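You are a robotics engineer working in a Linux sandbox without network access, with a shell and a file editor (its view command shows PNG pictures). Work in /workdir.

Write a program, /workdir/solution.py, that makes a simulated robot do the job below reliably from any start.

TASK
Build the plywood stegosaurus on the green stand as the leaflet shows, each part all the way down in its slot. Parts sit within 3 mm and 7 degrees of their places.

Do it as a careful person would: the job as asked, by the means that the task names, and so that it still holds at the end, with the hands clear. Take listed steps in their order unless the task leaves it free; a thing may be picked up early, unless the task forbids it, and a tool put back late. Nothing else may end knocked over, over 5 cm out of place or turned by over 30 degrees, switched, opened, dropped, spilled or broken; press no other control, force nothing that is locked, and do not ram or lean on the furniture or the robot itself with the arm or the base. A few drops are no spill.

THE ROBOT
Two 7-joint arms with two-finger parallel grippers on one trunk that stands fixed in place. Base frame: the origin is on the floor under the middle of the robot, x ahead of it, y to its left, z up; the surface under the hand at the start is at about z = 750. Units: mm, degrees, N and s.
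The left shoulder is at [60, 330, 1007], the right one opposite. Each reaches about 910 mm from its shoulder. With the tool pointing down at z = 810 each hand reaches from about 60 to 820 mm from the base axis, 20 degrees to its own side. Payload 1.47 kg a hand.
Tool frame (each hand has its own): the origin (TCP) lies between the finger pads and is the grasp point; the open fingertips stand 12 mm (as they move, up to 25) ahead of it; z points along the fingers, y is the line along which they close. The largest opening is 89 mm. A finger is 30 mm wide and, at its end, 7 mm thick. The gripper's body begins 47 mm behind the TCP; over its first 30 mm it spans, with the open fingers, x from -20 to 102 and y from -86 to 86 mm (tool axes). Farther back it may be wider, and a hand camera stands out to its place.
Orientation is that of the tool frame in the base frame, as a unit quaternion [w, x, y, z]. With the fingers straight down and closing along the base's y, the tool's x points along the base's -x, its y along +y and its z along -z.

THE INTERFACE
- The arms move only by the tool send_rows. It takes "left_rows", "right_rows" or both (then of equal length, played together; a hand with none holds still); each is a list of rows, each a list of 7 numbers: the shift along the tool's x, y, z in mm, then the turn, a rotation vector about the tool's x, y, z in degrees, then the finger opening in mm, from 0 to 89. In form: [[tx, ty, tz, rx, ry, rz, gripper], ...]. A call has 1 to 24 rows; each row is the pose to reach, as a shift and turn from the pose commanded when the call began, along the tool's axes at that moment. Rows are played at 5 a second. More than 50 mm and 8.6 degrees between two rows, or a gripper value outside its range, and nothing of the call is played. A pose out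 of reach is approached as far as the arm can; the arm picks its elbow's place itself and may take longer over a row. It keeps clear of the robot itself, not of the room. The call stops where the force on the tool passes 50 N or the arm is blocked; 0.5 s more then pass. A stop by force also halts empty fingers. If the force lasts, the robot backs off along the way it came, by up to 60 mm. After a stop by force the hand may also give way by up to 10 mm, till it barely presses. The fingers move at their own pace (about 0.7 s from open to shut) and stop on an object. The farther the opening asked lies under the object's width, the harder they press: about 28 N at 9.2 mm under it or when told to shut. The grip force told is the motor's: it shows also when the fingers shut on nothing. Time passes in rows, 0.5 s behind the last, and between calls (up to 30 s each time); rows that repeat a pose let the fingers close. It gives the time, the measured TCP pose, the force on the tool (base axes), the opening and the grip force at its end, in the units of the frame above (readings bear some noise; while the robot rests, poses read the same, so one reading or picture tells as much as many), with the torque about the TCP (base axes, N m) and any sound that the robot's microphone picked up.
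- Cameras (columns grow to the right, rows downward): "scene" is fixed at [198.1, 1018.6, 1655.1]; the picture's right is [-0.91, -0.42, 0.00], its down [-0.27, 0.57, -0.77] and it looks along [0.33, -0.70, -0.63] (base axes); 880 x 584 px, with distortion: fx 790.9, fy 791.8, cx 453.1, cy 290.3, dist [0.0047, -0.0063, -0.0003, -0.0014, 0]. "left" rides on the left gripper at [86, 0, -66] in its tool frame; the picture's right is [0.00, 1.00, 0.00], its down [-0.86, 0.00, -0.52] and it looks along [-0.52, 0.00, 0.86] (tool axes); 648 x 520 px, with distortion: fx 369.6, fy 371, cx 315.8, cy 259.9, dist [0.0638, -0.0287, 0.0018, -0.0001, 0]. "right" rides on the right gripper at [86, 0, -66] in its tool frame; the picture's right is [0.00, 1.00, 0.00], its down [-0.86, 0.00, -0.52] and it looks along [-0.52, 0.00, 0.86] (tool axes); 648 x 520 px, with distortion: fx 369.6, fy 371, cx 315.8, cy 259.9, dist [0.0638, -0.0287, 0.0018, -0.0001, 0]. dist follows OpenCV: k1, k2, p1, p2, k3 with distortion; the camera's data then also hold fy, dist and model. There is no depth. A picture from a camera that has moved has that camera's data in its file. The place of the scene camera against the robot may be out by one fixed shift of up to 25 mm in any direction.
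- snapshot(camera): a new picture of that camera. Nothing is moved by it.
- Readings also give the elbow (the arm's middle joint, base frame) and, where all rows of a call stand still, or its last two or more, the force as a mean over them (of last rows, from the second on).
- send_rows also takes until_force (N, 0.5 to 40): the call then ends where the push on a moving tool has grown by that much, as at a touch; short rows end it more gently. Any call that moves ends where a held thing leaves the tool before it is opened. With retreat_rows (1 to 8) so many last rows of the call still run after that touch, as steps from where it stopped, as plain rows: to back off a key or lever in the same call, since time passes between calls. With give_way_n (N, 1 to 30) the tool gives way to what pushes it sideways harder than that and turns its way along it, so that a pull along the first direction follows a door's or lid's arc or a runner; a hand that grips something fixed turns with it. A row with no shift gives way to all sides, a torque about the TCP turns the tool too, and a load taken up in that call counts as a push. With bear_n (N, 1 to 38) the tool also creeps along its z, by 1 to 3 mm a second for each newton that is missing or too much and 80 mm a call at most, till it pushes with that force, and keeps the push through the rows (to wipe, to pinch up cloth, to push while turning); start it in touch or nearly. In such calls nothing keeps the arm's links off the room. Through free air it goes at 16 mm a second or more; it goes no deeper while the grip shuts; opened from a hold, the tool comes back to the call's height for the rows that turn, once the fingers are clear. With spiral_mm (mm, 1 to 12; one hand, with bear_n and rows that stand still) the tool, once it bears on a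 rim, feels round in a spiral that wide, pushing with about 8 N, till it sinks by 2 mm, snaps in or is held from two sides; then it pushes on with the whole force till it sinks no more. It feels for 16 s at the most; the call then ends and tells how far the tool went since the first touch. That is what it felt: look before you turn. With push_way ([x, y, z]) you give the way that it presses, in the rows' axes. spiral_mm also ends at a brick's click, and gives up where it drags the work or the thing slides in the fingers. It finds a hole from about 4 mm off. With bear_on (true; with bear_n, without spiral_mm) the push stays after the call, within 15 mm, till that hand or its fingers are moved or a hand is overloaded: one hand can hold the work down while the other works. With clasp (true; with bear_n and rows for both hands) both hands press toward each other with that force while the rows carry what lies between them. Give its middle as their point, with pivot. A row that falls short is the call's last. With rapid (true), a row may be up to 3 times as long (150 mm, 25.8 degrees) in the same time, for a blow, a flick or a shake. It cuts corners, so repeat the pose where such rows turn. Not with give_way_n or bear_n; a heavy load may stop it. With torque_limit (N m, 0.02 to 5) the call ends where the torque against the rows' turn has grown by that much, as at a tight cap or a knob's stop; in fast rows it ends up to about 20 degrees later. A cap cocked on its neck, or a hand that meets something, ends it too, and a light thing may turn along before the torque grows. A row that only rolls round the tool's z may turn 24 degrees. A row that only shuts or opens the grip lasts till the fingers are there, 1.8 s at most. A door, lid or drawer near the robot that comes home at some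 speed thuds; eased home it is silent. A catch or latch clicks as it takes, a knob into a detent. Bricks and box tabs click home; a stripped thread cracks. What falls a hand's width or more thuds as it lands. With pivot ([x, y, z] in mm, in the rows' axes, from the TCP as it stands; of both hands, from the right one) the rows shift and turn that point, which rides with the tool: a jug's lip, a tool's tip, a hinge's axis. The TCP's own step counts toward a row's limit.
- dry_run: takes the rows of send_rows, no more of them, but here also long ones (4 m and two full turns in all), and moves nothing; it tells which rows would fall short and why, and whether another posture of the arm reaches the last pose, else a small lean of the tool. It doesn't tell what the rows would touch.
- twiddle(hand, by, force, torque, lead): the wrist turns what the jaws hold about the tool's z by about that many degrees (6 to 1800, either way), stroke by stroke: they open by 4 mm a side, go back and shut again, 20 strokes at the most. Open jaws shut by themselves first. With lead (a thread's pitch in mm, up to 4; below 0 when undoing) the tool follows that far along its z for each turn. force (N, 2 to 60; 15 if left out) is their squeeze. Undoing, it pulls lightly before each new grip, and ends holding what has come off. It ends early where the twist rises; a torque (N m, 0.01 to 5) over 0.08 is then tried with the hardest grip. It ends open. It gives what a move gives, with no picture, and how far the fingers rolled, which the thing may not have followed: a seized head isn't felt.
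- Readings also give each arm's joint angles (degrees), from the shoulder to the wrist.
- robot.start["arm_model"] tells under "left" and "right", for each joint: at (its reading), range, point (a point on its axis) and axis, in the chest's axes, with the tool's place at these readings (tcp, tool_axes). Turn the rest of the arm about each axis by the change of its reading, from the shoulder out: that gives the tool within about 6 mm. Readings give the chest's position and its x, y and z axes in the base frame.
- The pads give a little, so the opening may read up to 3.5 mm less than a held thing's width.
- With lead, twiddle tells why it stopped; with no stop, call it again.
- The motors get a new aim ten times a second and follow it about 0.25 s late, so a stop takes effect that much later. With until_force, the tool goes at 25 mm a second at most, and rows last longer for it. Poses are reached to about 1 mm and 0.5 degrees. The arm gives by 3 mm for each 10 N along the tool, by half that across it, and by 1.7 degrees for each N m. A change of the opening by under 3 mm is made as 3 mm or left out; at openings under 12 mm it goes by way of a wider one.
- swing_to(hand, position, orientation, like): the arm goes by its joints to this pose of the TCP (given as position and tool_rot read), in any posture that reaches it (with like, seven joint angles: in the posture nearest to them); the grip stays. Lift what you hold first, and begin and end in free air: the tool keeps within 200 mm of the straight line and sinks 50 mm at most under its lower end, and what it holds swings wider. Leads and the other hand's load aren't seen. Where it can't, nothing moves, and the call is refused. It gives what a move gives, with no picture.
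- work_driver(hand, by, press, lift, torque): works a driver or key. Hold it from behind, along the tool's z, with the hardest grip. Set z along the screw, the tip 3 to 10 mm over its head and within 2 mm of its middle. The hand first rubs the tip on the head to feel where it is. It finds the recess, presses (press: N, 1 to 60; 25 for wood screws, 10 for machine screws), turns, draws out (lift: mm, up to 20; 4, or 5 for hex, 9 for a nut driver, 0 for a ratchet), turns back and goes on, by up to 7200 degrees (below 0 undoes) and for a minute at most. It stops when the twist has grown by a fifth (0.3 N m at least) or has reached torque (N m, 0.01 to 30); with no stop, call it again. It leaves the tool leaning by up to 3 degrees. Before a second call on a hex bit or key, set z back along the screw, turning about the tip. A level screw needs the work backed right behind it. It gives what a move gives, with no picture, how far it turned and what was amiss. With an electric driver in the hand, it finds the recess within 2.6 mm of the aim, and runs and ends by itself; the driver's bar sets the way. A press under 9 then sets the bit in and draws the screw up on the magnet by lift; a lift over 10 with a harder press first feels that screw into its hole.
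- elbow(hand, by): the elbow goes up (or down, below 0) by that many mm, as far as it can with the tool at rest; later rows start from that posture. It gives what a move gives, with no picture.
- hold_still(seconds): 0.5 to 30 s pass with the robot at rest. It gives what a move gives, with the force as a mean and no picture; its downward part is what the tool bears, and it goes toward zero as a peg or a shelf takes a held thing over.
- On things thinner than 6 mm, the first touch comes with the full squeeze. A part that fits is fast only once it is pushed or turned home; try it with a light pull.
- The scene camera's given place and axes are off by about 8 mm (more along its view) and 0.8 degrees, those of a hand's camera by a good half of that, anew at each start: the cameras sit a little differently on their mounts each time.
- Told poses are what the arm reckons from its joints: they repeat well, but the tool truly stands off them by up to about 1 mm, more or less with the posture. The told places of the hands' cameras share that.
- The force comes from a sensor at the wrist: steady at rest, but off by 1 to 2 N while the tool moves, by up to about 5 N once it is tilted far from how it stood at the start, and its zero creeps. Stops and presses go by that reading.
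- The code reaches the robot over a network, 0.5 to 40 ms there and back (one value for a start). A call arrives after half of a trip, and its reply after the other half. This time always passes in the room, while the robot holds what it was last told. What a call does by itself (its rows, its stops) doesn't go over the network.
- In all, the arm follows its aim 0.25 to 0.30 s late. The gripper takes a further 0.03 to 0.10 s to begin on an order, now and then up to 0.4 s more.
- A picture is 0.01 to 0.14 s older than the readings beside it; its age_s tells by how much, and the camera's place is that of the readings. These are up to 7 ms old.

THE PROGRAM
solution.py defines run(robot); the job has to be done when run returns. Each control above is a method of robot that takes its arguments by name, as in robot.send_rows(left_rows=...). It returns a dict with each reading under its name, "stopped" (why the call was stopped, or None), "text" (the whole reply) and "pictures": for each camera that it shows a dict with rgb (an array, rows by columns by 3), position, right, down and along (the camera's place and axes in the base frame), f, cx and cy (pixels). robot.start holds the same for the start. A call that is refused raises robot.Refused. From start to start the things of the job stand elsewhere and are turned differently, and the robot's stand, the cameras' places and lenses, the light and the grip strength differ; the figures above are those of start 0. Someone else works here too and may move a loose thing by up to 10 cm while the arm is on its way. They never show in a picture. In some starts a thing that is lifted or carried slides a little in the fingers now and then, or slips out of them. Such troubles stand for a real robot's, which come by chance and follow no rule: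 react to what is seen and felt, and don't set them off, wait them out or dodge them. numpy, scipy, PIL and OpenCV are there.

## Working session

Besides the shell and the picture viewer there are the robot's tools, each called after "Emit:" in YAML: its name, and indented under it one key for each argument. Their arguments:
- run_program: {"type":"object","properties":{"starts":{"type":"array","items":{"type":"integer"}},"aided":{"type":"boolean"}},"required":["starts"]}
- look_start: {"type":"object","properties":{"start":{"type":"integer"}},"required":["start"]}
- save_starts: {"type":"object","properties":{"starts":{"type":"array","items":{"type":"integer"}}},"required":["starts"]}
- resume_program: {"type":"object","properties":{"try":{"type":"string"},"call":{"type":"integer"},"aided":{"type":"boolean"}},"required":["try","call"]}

Start 0 reads:
t: 0.0
left_position: [439.8, 144.1, 1061.8]
left_tool_rot: [0.0, 0.0, 1.0, 0.0]
left_contact_force: [0.0, 0.0, 0.0]
left_wrist_torque: [0.0, 0.0, 0.0]
left_finger_gap: 88.7
left_gripper_force: 0.1
left_joint angles: [66.2, -13.9, -35.5, 113.0, -8.2, 78.5, -146.8]
left_elbow: [76.2, 368.9, 1302.1]
right_position: [480.6, -231.9, 1011.8]
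right_tool_rot: [0.0, 0.0, 1.0, 0.001]
right_contact_force: [0.0, 0.0, 0.0]
right_wrist_torque: [0.0, 0.0, 0.0]
right_finger_gap: 88.7
right_gripper_force: 0.0
right_joint angles: [96.0, -32.6, -68.2, 117.2, -30.7, 78.0, -141.6]
right_elbow: [123.1, -465.0, 1264.1]
chest position: [0.1, 0.1, 1006.8]
chest axes: [[1.0, 0.0, 0.0], [0.0, 1.0, 0.0], [0.0, 0.0, 1.0]]
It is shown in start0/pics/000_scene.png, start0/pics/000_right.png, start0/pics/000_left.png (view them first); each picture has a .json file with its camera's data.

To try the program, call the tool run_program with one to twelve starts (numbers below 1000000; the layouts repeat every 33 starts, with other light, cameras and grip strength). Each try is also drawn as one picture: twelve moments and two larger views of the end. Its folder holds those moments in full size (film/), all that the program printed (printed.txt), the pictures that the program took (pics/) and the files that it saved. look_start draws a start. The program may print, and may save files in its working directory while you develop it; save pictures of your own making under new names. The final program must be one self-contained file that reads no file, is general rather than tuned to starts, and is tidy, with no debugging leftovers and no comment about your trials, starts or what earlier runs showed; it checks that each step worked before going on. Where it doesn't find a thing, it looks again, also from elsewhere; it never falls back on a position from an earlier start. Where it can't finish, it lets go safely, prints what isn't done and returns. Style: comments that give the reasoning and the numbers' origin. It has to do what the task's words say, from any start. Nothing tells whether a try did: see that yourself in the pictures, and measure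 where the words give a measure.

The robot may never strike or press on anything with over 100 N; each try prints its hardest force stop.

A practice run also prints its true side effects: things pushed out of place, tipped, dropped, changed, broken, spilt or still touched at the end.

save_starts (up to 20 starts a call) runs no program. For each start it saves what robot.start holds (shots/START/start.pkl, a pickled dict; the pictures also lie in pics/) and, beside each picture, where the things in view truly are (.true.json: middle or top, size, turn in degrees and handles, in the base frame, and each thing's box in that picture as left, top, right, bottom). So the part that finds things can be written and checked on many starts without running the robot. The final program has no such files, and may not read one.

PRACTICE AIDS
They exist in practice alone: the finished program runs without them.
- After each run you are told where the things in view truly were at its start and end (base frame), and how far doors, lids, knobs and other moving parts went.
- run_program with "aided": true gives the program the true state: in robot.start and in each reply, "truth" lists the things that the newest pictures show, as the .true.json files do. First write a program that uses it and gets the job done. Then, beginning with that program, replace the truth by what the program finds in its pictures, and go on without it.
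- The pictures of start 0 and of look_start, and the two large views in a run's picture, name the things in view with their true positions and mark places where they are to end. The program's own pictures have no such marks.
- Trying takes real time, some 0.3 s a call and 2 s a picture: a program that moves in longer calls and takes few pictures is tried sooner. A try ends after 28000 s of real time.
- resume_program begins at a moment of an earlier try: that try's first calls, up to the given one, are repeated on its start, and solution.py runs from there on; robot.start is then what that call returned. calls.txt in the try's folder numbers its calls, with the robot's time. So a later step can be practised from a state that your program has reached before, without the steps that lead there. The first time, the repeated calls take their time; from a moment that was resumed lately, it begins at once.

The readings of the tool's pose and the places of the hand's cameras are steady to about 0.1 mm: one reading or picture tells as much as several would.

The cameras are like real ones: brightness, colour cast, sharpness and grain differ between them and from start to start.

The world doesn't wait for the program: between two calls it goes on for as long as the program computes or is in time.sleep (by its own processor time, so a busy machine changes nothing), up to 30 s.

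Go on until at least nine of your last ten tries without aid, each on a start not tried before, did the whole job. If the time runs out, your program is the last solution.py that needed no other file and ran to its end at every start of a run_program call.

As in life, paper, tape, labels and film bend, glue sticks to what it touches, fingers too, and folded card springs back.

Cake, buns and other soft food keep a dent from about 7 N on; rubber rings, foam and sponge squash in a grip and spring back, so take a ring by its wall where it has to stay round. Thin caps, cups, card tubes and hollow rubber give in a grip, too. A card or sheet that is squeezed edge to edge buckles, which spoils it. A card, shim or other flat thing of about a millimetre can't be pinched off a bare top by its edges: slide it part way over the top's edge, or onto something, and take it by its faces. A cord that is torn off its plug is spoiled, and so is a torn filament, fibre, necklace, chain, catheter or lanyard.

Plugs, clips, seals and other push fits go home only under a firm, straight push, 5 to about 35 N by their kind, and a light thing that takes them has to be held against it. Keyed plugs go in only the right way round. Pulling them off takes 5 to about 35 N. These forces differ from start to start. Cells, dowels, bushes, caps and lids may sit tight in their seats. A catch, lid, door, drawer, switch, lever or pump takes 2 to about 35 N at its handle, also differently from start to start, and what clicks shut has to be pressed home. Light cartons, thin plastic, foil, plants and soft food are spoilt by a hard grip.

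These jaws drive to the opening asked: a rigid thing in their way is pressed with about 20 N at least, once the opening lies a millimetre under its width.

```bash
cd /workdir; ls -laR . | head -50; cat start0/pics/*.json; nproc; free -g; python3 -c "import cv2, scipy, numpy, sys; print(cv2.__version__, scipy.__version__, numpy.__version__, sys.version)"
```

```text
.:
total 16
drwxr-xr-x  4 agent agent 4096 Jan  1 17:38 .
drwxr-xr-x 22 root  root  4096 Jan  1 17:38 ..
drwxr-xr-x  2 agent agent 4096 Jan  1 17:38 pics
drwxr-xr-x  3 agent agent 4096 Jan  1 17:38 start0

./pics:
total 8
drwxr-xr-x 2 agent agent 4096 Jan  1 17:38 .
drwxr-xr-x 4 agent agent 4096 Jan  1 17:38 ..

./start0:
total 12
drwxr-xr-x 3 agent agent 4096 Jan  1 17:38 .
drwxr-xr-x 4 agent agent 4096 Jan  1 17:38 ..
drwxr-xr-x 2 agent agent 4096 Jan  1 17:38 pics

./start0/pics:
total 1528
drwxr-xr-x 2 agent agent   4096 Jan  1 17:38 .
drwxr-xr-x 3 agent agent   4096 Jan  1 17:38 ..
-rw-r--r-- 1 agent agent    274 Jan  1  1970 000_left.json
-rw-r--r-- 1 agent agent 393652 Jan  1  1970 000_left.png
-rw-r--r-- 1 agent agent    273 Jan  1  1970 000_right.json
-rw-r--r-- 1 agent agent 332403 Jan  1  1970 000_right.png
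-rw-r--r-- 1 agent agent    277 Jan  1  1970 000_scene.json
-rw-r--r-- 1 agent agent 808326 Jan  1  1970 000_scene.png
{"position": [353.3, 144.5, 1127.9], "right": [0.0013, 1.0, -0.0006], "down": [0.8561, -0.0008, 0.5169], "along": [0.5169, -0.0011, -0.8561], "f": 369.6, "cx": 315.8, "cy": 259.9, "fy": 371.0, "dist": [0.0638, -0.0287, 0.0018, -0.0001, 0], "model": "radial", "age_s": 0.089}{"position": [394.2, -232.6, 1076.8], "right": [0.0009, 1.0, 0.0011], "down": [0.8563, -0.0013, 0.5164], "along": [0.5164, 0.0005, -0.8563], "f": 369.6, "cx": 315.8, "cy": 259.9, "fy": 371.0, "dist": [0.0638, -0.0287, 0.0018, -0.0001, 0], "model": "radial", "age_s": 0.077}{"position": [198.1, 1018.6, 1655.1], "right": [-0.9064, -0.4225, 0.0], "down": [-0.267, 0.5729, -0.7749], "along": [0.3274, -0.7024, -0.6321], "f": 790.9, "cx": 453.1, "cy": 290.3, "fy": 791.8, "dist": [0.0047, -0.0063, -0.0003, -0.0014, 0], "model": "radial", "age_s": 0.092}2
               total        used        free      shared  buff/cache   available
Mem:               3           0           3           0           0           3
Swap:              0           0           0
4.12.0 1.16.1 2.3.5 3.13.15 (main, Aug  5 2026, 12:25:43) [GCC 15.3.0]
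```

View /workdir/start0/pics/000_scene.png

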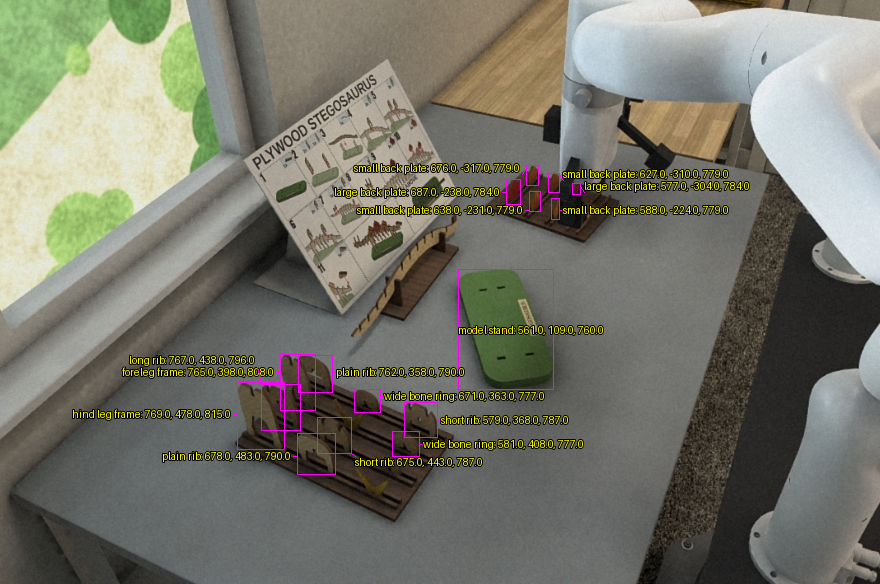

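View /workdir/start0/pics/000_left.png

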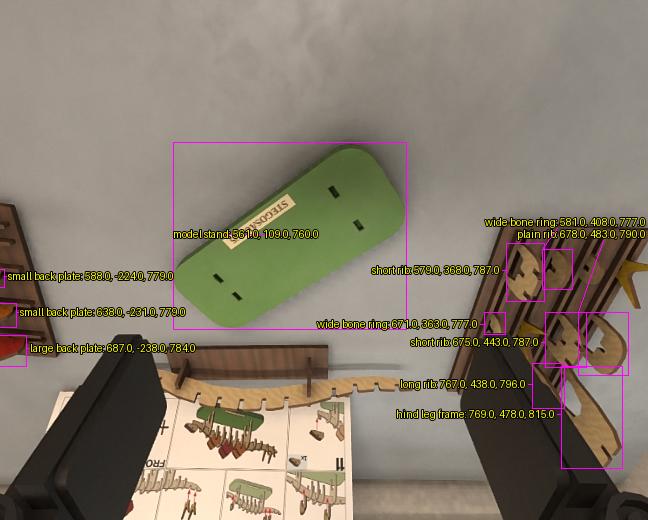

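View /workdir/start0/pics/000_right.png

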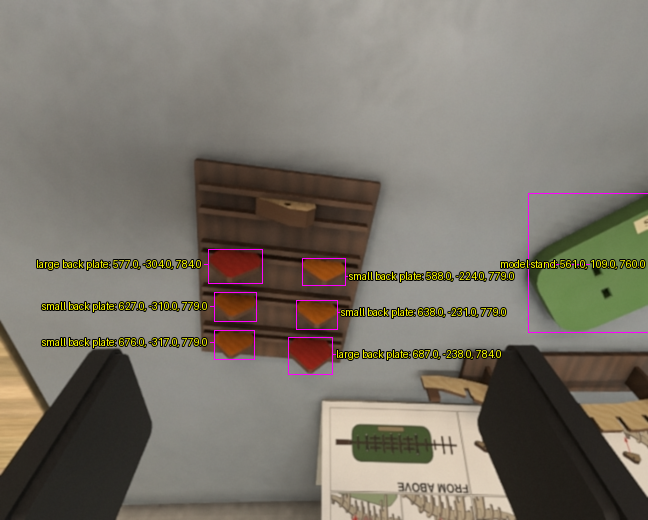

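Emit:
save_starts:
  starts: [0,1,2,3,4,5,6,7,8,9,10,11,12,13,14,15,16,17,18,19]

```text
shots/0: start.pkl, pics/000_scene.true.json, pics/000_right.true.json, pics/000_left.true.json
shots/1: start.pkl, pics/000_scene.true.json, pics/000_right.true.json, pics/000_left.true.json
shots/2: start.pkl, pics/000_scene.true.json, pics/000_right.true.json, pics/000_left.true.json
shots/3: start.pkl, pics/000_scene.true.json, pics/000_right.true.json, pics/000_left.true.json
shots/4: start.pkl, pics/000_scene.true.json, pics/000_right.true.json, pics/000_left.true.json
shots/5: start.pkl, pics/000_scene.true.json, pics/000_right.true.json, pics/000_left.true.json
shots/6: start.pkl, pics/000_scene.true.json, pics/000_right.true.json, pics/000_left.true.json
shots/7: start.pkl, pics/000_scene.true.json, pics/000_right.true.json, pics/000_left.true.json
shots/8: start.pkl, pics/000_scene.true.json, pics/000_right.true.json, pics/000_left.true.json
shots/9: start.pkl, pics/000_scene.true.json, pics/000_right.true.json, pics/000_left.true.json
shots/10: start.pkl, pics/000_scene.true.json, pics/000_right.true.json, pics/000_left.true.json
shots/11: start.pkl, pics/000_scene.true.json, pics/000_right.true.json, pics/000_left.true.json
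shots/12: start.pkl, pics/000_scene.true.json, pics/000_right.true.json, pics/000_left.true.json
shots/13: start.pkl, pics/000_scene.true.json, pics/000_right.true.json, pics/000_left.true.json
shots/14: start.pkl, pics/000_scene.true.json, pics/000_right.true.json, pics/000_left.true.json
shots/15: start.pkl, pics/000_scene.true.json, pics/000_right.true.json, pics/000_left.true.json
shots/16: start.pkl, pics/000_scene.true.json, pics/000_right.true.json, pics/000_left.true.json
shots/17: start.pkl, pics/000_scene.true.json, pics/000_right.true.json, pics/000_left.true.json
shots/18: start.pkl, pics/000_scene.true.json, pics/000_right.true.json, pics/000_left.true.json
shots/19: start.pkl, pics/000_scene.true.json, pics/000_right.true.json, pics/000_left.true.json
```

Emit:
look_start:
  start: 1

```text
t: 0.0
left_position: [434.9, 158.4, 1055.4]
left_tool_rot: [0.001, 0.001, 1.0, 0.0]
left_contact_force: [0.0, 0.0, 0.0]
left_wrist_torque: [0.0, 0.0, 0.0]
left_finger_gap: 88.8
left_gripper_force: 0.0
left_joint angles: [40.1, -13.5, -13.7, 116.2, -3.3, 76.9, -152.5]
left_elbow: [54.2, 352.1, 1304.1]
right_position: [420.3, -192.1, 1008.5]
right_tool_rot: [-0.001, 0.0, 1.0, -0.001]
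right_contact_force: [0.0, 0.0, 0.0]
right_wrist_torque: [0.0, 0.0, 0.0]
right_finger_gap: 88.8
right_gripper_force: 0.0
right_joint angles: [80.9, -29.5, -50.0, 126.8, -23.0, 74.5, -138.7]
right_elbow: [82.1, -450.1, 1278.9]
chest position: [0.0, 0.0, 1007.0]
chest axes: [[1.0, 0.0, 0.0], [0.0, 1.0, 0.0], [0.0, 0.0, 1.0]]
pictures: runs/002_start1/pics/000_scene.png, runs/002_start1/pics/000_right.png, runs/002_start1/pics/000_left.png
```

Emit:
save_starts:
  starts: [20,21,22,23,24,25,26,27,28,29,30,31,32]

```text
shots/20: start.pkl, pics/000_scene.true.json, pics/000_right.true.json, pics/000_left.true.json
shots/21: start.pkl, pics/000_scene.true.json, pics/000_right.true.json, pics/000_left.true.json
shots/22: start.pkl, pics/000_scene.true.json, pics/000_right.true.json, pics/000_left.true.json
shots/23: start.pkl, pics/000_scene.true.json, pics/000_right.true.json, pics/000_left.true.json
shots/24: start.pkl, pics/000_scene.true.json, pics/000_right.true.json, pics/000_left.true.json
shots/25: start.pkl, pics/000_scene.true.json, pics/000_right.true.json, pics/000_left.true.json
shots/26: start.pkl, pics/000_scene.true.json, pics/000_right.true.json, pics/000_left.true.json
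shots/27: start.pkl, pics/000_scene.true.json, pics/000_right.true.json, pics/000_left.true.json
shots/28: start.pkl, pics/000_scene.true.json, pics/000_right.true.json, pics/000_left.true.json
shots/29: start.pkl, pics/000_scene.true.json, pics/000_right.true.json, pics/000_left.true.json
shots/30: start.pkl, pics/000_scene.true.json, pics/000_right.true.json, pics/000_left.true.json
shots/31: start.pkl, pics/000_scene.true.json, pics/000_right.true.json, pics/000_left.true.json
shots/32: start.pkl, pics/000_scene.true.json, pics/000_right.true.json, pics/000_left.true.json
```

```bash
cd /workdir; ls -R shots/0; cat shots/0/pics/000_scene.true.json; echo; python3 -c "
import pickle
d=pickle.load(open('shots/0/start.pkl','rb'))
for k,v in d.items():
    if k!='pictures': print(k, repr(v))
for k,v in d['pictures'].items(): print(k, {a:(b if a!='rgb' else b.shape) for a,b in v.items()})
"
```

```text
shots/0:
pics
start.pkl

shots/0/pics:
000_left.json
000_left.png
000_left.true.json
000_right.json
000_right.png
000_right.true.json
000_scene.json
000_scene.png
000_scene.true.json
{"time_s": 0.0, "things": [{"name": "model stand", "centre": [561.0, 109.0, 760.0], "size": [270.0, 110.0, 20.0], "yaw": -54.0, "tilt": 0, "foot_top_z": [750.0, 770.0], "box": [458, 269, 553, 389]}, {"name": "hind leg frame", "centre": [769.0, 478.0, 815.0], "size": [64.0, 5.0, 115.0], "yaw": -3.0, "tilt": 0, "foot_top_z": [758.0, 873.0], "box": [237, 382, 284, 449]}, {"name": "foreleg frame", "centre": [765.0, 398.0, 808.0], "size": [50.0, 5.0, 101.0], "yaw": -3.0, "tilt": 0, "foot_top_z": [758.0, 859.0], "box": [280, 354, 315, 410]}, {"name": "short rib", "centre": [579.0, 368.0, 787.0], "size": [52.0, 5.0, 58.0], "yaw": -3.0, "tilt": 0, "foot_top_z": [758.0, 816.0], "box": [404, 402, 437, 437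]}, {"name": "small back plate", "centre": [588.0, -224.0, 779.0], "size": [40.0, 5.0, 42.0], "yaw": -98.0, "tilt": 0, "foot_top_z": [758.0, 800.0], "box": [551, 198, 559, 219]}, {"name": "small back plate", "centre": [627.0, -310.0, 779.0], "size": [40.0, 5.0, 42.0], "yaw": -98.0, "tilt": 0, "foot_top_z": [758.0, 800.0], "box": [548, 173, 559, 192]}, {"name": "plain rib", "centre": [678.0, 483.0, 790.0], "size": [56.0, 5.0, 65.0], "yaw": -3.0, "tilt": 0, "foot_top_z": [758.0, 823.0], "box": [297, 433, 335, 474]}, {"name": "long rib", "centre": [767.0, 438.0, 796.0], "size": [60.0, 5.0, 76.0], "yaw": -3.0, "tilt": 0, "foot_top_z": [758.0, 834.0], "box": [261, 384, 300, 430]}, {"name": "large back plate", "centre": [577.0, -304.0, 784.0], "size": [46.0, 5.0, 52.0], "yaw": -98.0, "tilt": 0, "foot_top_z": [758.0, 810.0], "box": [572, 183, 580, 194]}, {"name": "large back plate", "centre": [687.0, -238.0, 784.0], "size": [46.0, 5.0, 52.0], "yaw": -98.0, "tilt": 0, "foot_top_z": [758.0, 810.0], "box": [506, 179, 520, 204]}, {"name": "plain rib", "centre": [762.0, 358.0, 790.0], "size": [56.0, 5.0, 65.0], "yaw": -3.0, "tilt": 0, "foot_top_z": [758.0, 823.0], "box": [298, 355, 332, 392]}, {"name": "short rib", "centre": [675.0, 443.0, 787.0], "size": [52.0, 5.0, 58.0], "yaw": -3.0, "tilt": 0, "foot_top_z": [758.0, 816.0], "box": [317, 417, 351, 453]}, {"name": "small back plate", "centre": [638.0, -231.0, 779.0], "size": [40.0, 5.0, 42.0], "yaw": -98.0, "tilt": 0, "foot_top_z": [758.0, 800.0], "box": [529, 191, 540, 211]}, {"name": "small back plate", "centre": [676.0, -317.0, 779.0], "size": [40.0, 5.0, 42.0], "yaw": -98.0, "tilt": 0, "foot_top_z": [758.0, 800.0], "box": [526, 165, 538, 185]}, {"name": "wide bone ring", "centre": [581.0, 408.0, 777.0], "size": [40.0, 5.0, 39.0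], "yaw": -3.0, "tilt": 0, "foot_top_z": [758.0, 797.0], "box": [392, 431, 419, 456]}, {"name": "wide bone ring", "centre": [671.0, 363.0, 777.0], "size": [40.0, 5.0, 39.0], "yaw": -3.0, "tilt": 0, "foot_top_z": [758.0, 797.0], "box": [354, 389, 380, 412]}]}
stopped None
text 't: 0.0\nleft_position: [439.8, 144.1, 1061.8]\nleft_tool_rot: [0.0, 0.0, 1.0, 0.0]\nleft_contact_force: [0.0, 0.0, 0.0]\nleft_wrist_torque: [0.0, 0.0, 0.0]\nleft_finger_gap: 88.7\nleft_gripper_force: 0.1\nleft_joint angles: [66.2, -13.9, -35.5, 113.0, -8.2, 78.5, -146.8]\nleft_elbow: [76.2, 368.9, 1302.1]\nright_position: [480.6, -231.9, 1011.8]\nright_tool_rot: [0.0, 0.0, 1.0, 0.001]\nright_contact_force: [0.0, 0.0, 0.0]\nright_wrist_torque: [0.0, 0.0, 0.0]\nright_finger_gap: 88.7\nright_gripper_force: 0.0\nright_joint angles: [96.0, -32.6, -68.2, 117.2, -30.7, 78.0, -141.6]\nright_elbow: [123.1, -465.0, 1264.1]\nchest position: [0.1, 0.1, 1006.8]\nchest axes: [[1.0, 0.0, 0.0], [0.0, 1.0, 0.0], [0.0, 0.0, 1.0]]'
t 0.0
left_position [439.8, 144.1, 1061.8]
left_tool_rot [0.0, 0.0, 1.0, 0.0]
left_contact_force [0.0, 0.0, 0.0]
left_wrist_torque [0.0, 0.0, 0.0]
left_finger_gap 88.7
left_gripper_force 0.1
left_joint angles [66.2, -13.9, -35.5, 113.0, -8.2, 78.5, -146.8]
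left_elbow [76.2, 368.9, 1302.1]
right_position [480.6, -231.9, 1011.8]
right_tool_rot [0.0, 0.0, 1.0, 0.001]
right_contact_force [0.0, 0.0, 0.0]
right_wrist_torque [0.0, 0.0, 0.0]
right_finger_gap 88.7
right_gripper_force 0.0
right_joint angles [96.0, -32.6, -68.2, 117.2, -30.7, 78.0, -141.6]
right_elbow [123.1, -465.0, 1264.1]
chest position [0.1, 0.1, 1006.8]
chest axes [[1.0, 0.0, 0.0], [0.0, 1.0, 0.0], [0.0, 0.0, 1.0]]
arm_model {'left': {'at': [66.21, -13.88, -35.49, 112.99, -8.16, 78.46, -146.85], 'range': [[-175.0, 175.0], [-116.0, 118.0], [-175.0, 175.0], [-3.0, 181.0], [-175.0, 175.0], [-95.0, 178.0], [-175.0, 175.0]], 'point': [[60.0, 330.0, 0.0], [60.0, 330.0, 0.0], [31.7, 394.3, 284.4], [76.3, 368.6, 294.7], [376.1, 185.9, 301.6], [376.1, 185.9, 301.6], [439.7, 144.3, 204.6]], 'axis': [[0.0, 0.0, -1.0], [0.915, 0.4034, 0.0], [0.0968, -0.2195, -0.9708], [0.5177, 0.8441, -0.1392], [-0.8203, 0.536, 0.1994], [0.547, 0.8372, -0.0002], [-0.0005, 0.0006, 1.0]], 'slides': [False, False, False, False, False, False, False], 'tcp': [439.8, 144.2, 54.8], 'tool_axes': [[-1.0, 0.0001, -0.0005], [0.0001, 1.0, -0.0006], [0.0005, -0.0006, -1.0]]}, 'right': {'at': [95.97, -32.56, -68.16, 117.23, -30.66, 77.97, -141.6], 'range': [[-175.0, 175.0], [-116.0, 118.0], [-175.0, 175.0], [-3.0, 181.0], [-175.0, 175.0], [-95.0, 178.0], [-175.0, 175.0]], 'point': [[60.0, -330.0, 0.0], [60.0, -330.0, 0.0], [76.4, -486.8, 246.9], [123.2, -465.4, 257.5], [421.0, -279.5, 251.5], [421.0, -279.5, 251.5], [480.6, -232.2, 154.6]], 'axis': [[0.0, 0.0, 1.0], [-0.9946, -0.1041, 0.0], [0.056, -0.5353, 0.8428], [-0.4514, 0.7393, 0.4996], [0.7662, 0.6081, -0.2076], [-0.6215, 0.7834, 0.0009], [0.0, 0.0012, -1.0]], 'slides': [False, False, False, False, False, False, False], 'tcp': [480.6, -232.0, 4.8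], 'tool_axes': [[-1.0, -0.0003, 0.0], [-0.0003, 1.0, 0.0012], [0.0, 0.0012, -1.0]]}}
scene {'position': array([ 198.1, 1018.6, 1655.1]), 'right': array([-0.9064, -0.4225,  0.    ]), 'down': array([-0.267 ,  0.5729, -0.7749]), 'along': array([ 0.3274, -0.7024, -0.6321]), 'f': 790.9, 'cx': 453.1, 'cy': 290.3, 'fy': 791.8, 'dist': array([ 0.0047, -0.0063, -0.0003, -0.0014,  0.    ]), 'model': 'radial', 'age_s': 0.092, 'rgb': (584, 880, 3)}
right {'position': array([ 394.2, -232.6, 1076.8]), 'right': array([9.0e-04, 1.0e+00, 1.1e-03]), 'down': array([ 0.8563, -0.0013,  0.5164]), 'along': array([ 5.164e-01,  5.000e-04, -8.563e-01]), 'f': 369.6, 'cx': 315.8, 'cy': 259.9, 'fy': 371.0, 'dist': array([ 0.0638, -0.0287,  0.0018, -0.0001,  0.    ]), 'model': 'radial', 'age_s': 0.077, 'rgb': (520, 648, 3)}
left {'position': array([ 353.3,  144.5, 1127.9]), 'right': array([ 1.3e-03,  1.0e+00, -6.0e-04]), 'down': array([ 8.561e-01, -8.000e-04,  5.169e-01]), 'along': array([ 0.5169, -0.0011, -0.8561]), 'f': 369.6, 'cx': 315.8, 'cy': 259.9, 'fy': 371.0, 'dist': array([ 0.0638, -0.0287,  0.0018, -0.0001,  0.    ]), 'model': 'radial', 'age_s': 0.089, 'rgb': (520, 648, 3)}
```

View /workdir/runs/002_start1/pics/000_scene.png

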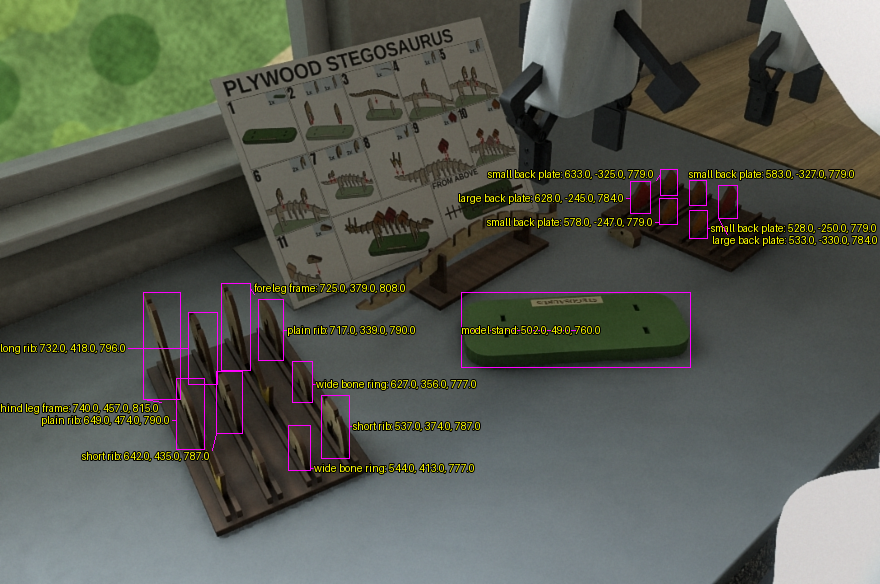

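```bash
cd /workdir; python3 -c "
import json,glob,collections
names=collections.Counter()
for s in range(33):
    seen={}
    for c in ['scene','left','right']:
        d=json.load(open(f'shots/{s}/pics/000_{c}.true.json'))
        for t in d['things']:
            seen[(t['name'],tuple(t['centre']))]=t
    for (n,c),t in seen.items(): names[(n,tuple(t['size']),tuple(sorted(t.keys())))]+=1
    st=[t for t in seen.values() if t['name']=='model stand']
    hl=[t for t in seen.values() if t['name']=='hind leg frame']
    bp=[t for t in seen.values() if t['name']=='large back plate']
    print(s,len(seen),[(t['centre'],t['yaw']) for t in st],[(t['centre'],t['yaw']) for t in hl],[(t['centre'],t['yaw']) for t in bp])
for k,v in names.items(): print(k,v)
"
```

```text
0 16 [([561.0, 109.0, 760.0], -54.0)] [([769.0, 478.0, 815.0], -3.0)] [([577.0, -304.0, 784.0], -98.0), ([687.0, -238.0, 784.0], -98.0)]
1 16 [([502.0, 49.0, 760.0], 53.0)] [([740.0, 457.0, 815.0], -11.0)] [([533.0, -330.0, 784.0], -87.0), ([628.0, -245.0, 784.0], -87.0)]
2 16 [([485.0, 121.0, 760.0], 32.0)] [([675.0, 578.0, 815.0], -4.0)] [([551.0, -225.0, 784.0], -68.0), ([615.0, -113.0, 784.0], -68.0)]
3 16 [([550.0, 85.0, 760.0], 14.0)] [([716.0, 489.0, 815.0], 3.0)] [([644.0, -303.0, 784.0], -91.0), ([746.0, -225.0, 784.0], -91.0)]
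4 16 [([610.0, 17.0, 760.0], -99.0)] [([744.0, 476.0, 815.0], 1.0)] [([609.0, -318.0, 784.0], -76.0), ([686.0, -215.0, 784.0], -76.0)]
5 16 [([626.0, 183.0, 760.0], 91.0)] [([744.0, 584.0, 815.0], 3.0)] [([633.0, -210.0, 784.0], -81.0), ([720.0, -115.0, 784.0], -81.0)]
6 16 [([537.0, 118.0, 760.0], -39.0)] [([759.0, 467.0, 815.0], -7.0)] [([599.0, -304.0, 784.0], -88.0), ([697.0, -221.0, 784.0], -88.0)]
7 16 [([501.0, 81.0, 760.0], -60.0)] [([698.0, 488.0, 815.0], 5.0)] [([586.0, -282.0, 784.0], -80.0), ([671.0, -186.0, 784.0], -80.0)]
8 16 [([532.0, 19.0, 760.0], -105.0)] [([703.0, 485.0, 815.0], 5.0)] [([592.0, -337.0, 784.0], -86.0), ([686.0, -250.0, 784.0], -86.0)]
9 16 [([510.0, 80.0, 760.0], 109.0)] [([698.0, 542.0, 815.0], 6.0)] [([497.0, -249.0, 784.0], -107.0), ([615.0, -201.0, 784.0], -107.0)]
10 16 [([546.0, -4.0, 760.0], 15.0)] [([715.0, 466.0, 815.0], -1.0)] [([638.0, -260.0, 784.0], -89.0), ([737.0, -178.0, 784.0], -89.0)]
11 16 [([580.0, 79.0, 760.0], 76.0)] [([788.0, 515.0, 815.0], -9.0)] [([674.0, -278.0, 784.0], -97.0), ([783.0, -210.0, 784.0], -97.0)]
12 16 [([530.0, -21.0, 760.0], 143.0)] [([711.0, 477.0, 815.0], -5.0)] [([584.0, -317.0, 784.0], -105.0), ([701.0, -266.0, 784.0], -105.0)]
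13 16 [([487.0, 70.0, 760.0], -173.0)] [([698.0, 473.0, 815.0], 1.0)] [([599.0, -333.0, 784.0], -85.0), ([692.0, -245.0, 784.0], -85.0)]
14 16 [([484.0, 34.0, 760.0], 164.0)] [([692.0, 477.0, 815.0], 2.0)] [([545.0, -279.0, 784.0], -106.0), ([663.0, -230.0, 784.0], -106.0)]
15 16 [([529.0, 124.0, 760.0], -87.0)] [([716.0, 493.0, 815.0], 1.0)] [([514.0, -312.0, 784.0], -66.0), ([573.0, -198.0, 784.0], -66.0)]
16 16 [([480.0, 88.0, 760.0], -108.0)] [([652.0, 538.0, 815.0], 3.0)] [([511.0, -206.0, 784.0], -95.0), ([617.0, -134.0, 784.0], -95.0)]
17 16 [([530.0, 22.0, 760.0], -142.0)] [([739.0, 484.0, 815.0], 4.0)] [([605.0, -302.0, 784.0], -86.0), ([700.0, -215.0, 784.0], -86.0)]
18 16 [([642.0, 249.0, 760.0], -109.0)] [([800.0, 574.0, 815.0], -2.0)] [([655.0, -214.0, 784.0], -67.0), ([716.0, -102.0, 784.0], -67.0)]
19 16 [([538.0, 115.0, 760.0], 79.0)] [([689.0, 492.0, 815.0], 0.0)] [([594.0, -301.0, 784.0], -82.0), ([682.0, -208.0, 784.0], -82.0)]
20 16 [([494.0, 143.0, 760.0], 59.0)] [([681.0, 466.0, 815.0], -4.0)] [([609.0, -340.0, 784.0], -58.0), ([652.0, -219.0, 784.0], -58.0)]
21 16 [([566.0, 3.0, 760.0], 124.0)] [([749.0, 466.0, 815.0], -3.0)] [([634.0, -313.0, 784.0], -84.0), ([725.0, -223.0, 784.0], -84.0)]
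22 16 [([492.0, 183.0, 760.0], 173.0)] [([728.0, 537.0, 815.0], -1.0)] [([548.0, -251.0, 784.0], -111.0), ([670.0, -212.0, 784.0], -111.0)]
23 16 [([544.0, 214.0, 760.0], -177.0)] [([722.0, 583.0, 815.0], 4.0)] [([601.0, -230.0, 784.0], -69.0), ([665.0, -119.0, 784.0], -69.0)]
24 16 [([491.0, 106.0, 760.0], -43.0)] [([666.0, 526.0, 815.0], 3.0)] [([589.0, -226.0, 784.0], -87.0), ([685.0, -141.0, 784.0], -87.0)]
25 16 [([510.0, 31.0, 760.0], 57.0)] [([689.0, 494.0, 815.0], 5.0)] [([597.0, -291.0, 784.0], -86.0), ([691.0, -204.0, 784.0], -86.0)]
26 16 [([532.0, 108.0, 760.0], -101.0)] [([753.0, 473.0, 815.0], 2.0)] [([601.0, -256.0, 784.0], -97.0), ([710.0, -189.0, 784.0], -97.0)]
27 16 [([536.0, 72.0, 760.0], 123.0)] [([736.0, 528.0, 815.0], -3.0)] [([626.0, -211.0, 784.0], -89.0), ([724.0, -128.0, 784.0], -89.0)]
28 16 [([622.0, 125.0, 760.0], -87.0)] [([760.0, 544.0, 815.0], 3.0)] [([672.0, -226.0, 784.0], -101.0), ([785.0, -166.0, 784.0], -101.0)]
29 16 [([596.0, 157.0, 760.0], -7.0)] [([774.0, 529.0, 815.0], 1.0)] [([620.0, -263.0, 784.0], -80.0), ([705.0, -167.0, 784.0], -80.0)]
30 16 [([495.0, 71.0, 760.0], 2.0)] [([731.0, 465.0, 815.0], -3.0)] [([555.0, -325.0, 784.0], -100.0), ([667.0, -263.0, 784.0], -100.0)]
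31 16 [([531.0, 99.0, 760.0], 168.0)] [([767.0, 474.0, 815.0], -5.0)] [([644.0, -282.0, 784.0], -90.0), ([744.0, -201.0, 784.0], -90.0)]
32 16 [([549.0, 27.0, 760.0], 16.0)] [([734.0, 471.0, 815.0], -6.0)] [([603.0, -277.0, 784.0], -83.0), ([691.0, -185.0, 784.0], -83.0)]
('model stand', (270.0, 110.0, 20.0), ('box', 'centre', 'foot_top_z', 'name', 'size', 'tilt', 'yaw')) 31
('hind leg frame', (64.0, 5.0, 115.0), ('centre', 'foot_top_z', 'name', 'size', 'tilt', 'yaw')) 33
('foreleg frame', (50.0, 5.0, 101.0), ('centre', 'foot_top_z', 'name', 'size', 'tilt', 'yaw')) 33
('short rib', (52.0, 5.0, 58.0), ('centre', 'foot_top_z', 'name', 'size', 'tilt', 'yaw')) 66
('small back plate', (40.0, 5.0, 42.0), ('box', 'centre', 'foot_top_z', 'name', 'size', 'tilt', 'yaw')) 130
('plain rib', (56.0, 5.0, 65.0), ('centre', 'foot_top_z', 'name', 'size', 'tilt', 'yaw')) 66
('long rib', (60.0, 5.0, 76.0), ('centre', 'foot_top_z', 'name', 'size', 'tilt', 'yaw')) 33
('large back plate', (46.0, 5.0, 52.0), ('box', 'centre', 'foot_top_z', 'name', 'size', 'tilt', 'yaw')) 65
('wide bone ring', (40.0, 5.0, 39.0), ('centre', 'foot_top_z', 'name', 'size', 'tilt', 'yaw')) 66
('model stand', (270.0, 110.0, 20.0), ('centre', 'foot_top_z', 'name', 'size', 'tilt', 'yaw')) 2
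('small back plate', (40.0, 5.0, 42.0), ('centre', 'foot_top_z', 'name', 'size', 'tilt', 'yaw')) 2
('large back plate', (46.0, 5.0, 52.0), ('centre', 'foot_top_z', 'name', 'size', 'tilt', 'yaw')) 1
```

```bash
cd /workdir; python3 -c "
import cv2, numpy as np
for k in range(3):
    ims=[cv2.resize(cv2.imread(f'shots/{s}/pics/000_scene.png'),(587,389),interpolation=cv2.INTER_AREA) for s in range(k*12,min(33,k*12+12))]
    while len(ims)<12: ims.append(ims[0]*0)
    cv2.imwrite(f'pics/scenes{k}.png',np.vstack([np.hstack(ims[i*3:i*3+3]) for i in range(4)]))
"
```

```text
(no output)
```

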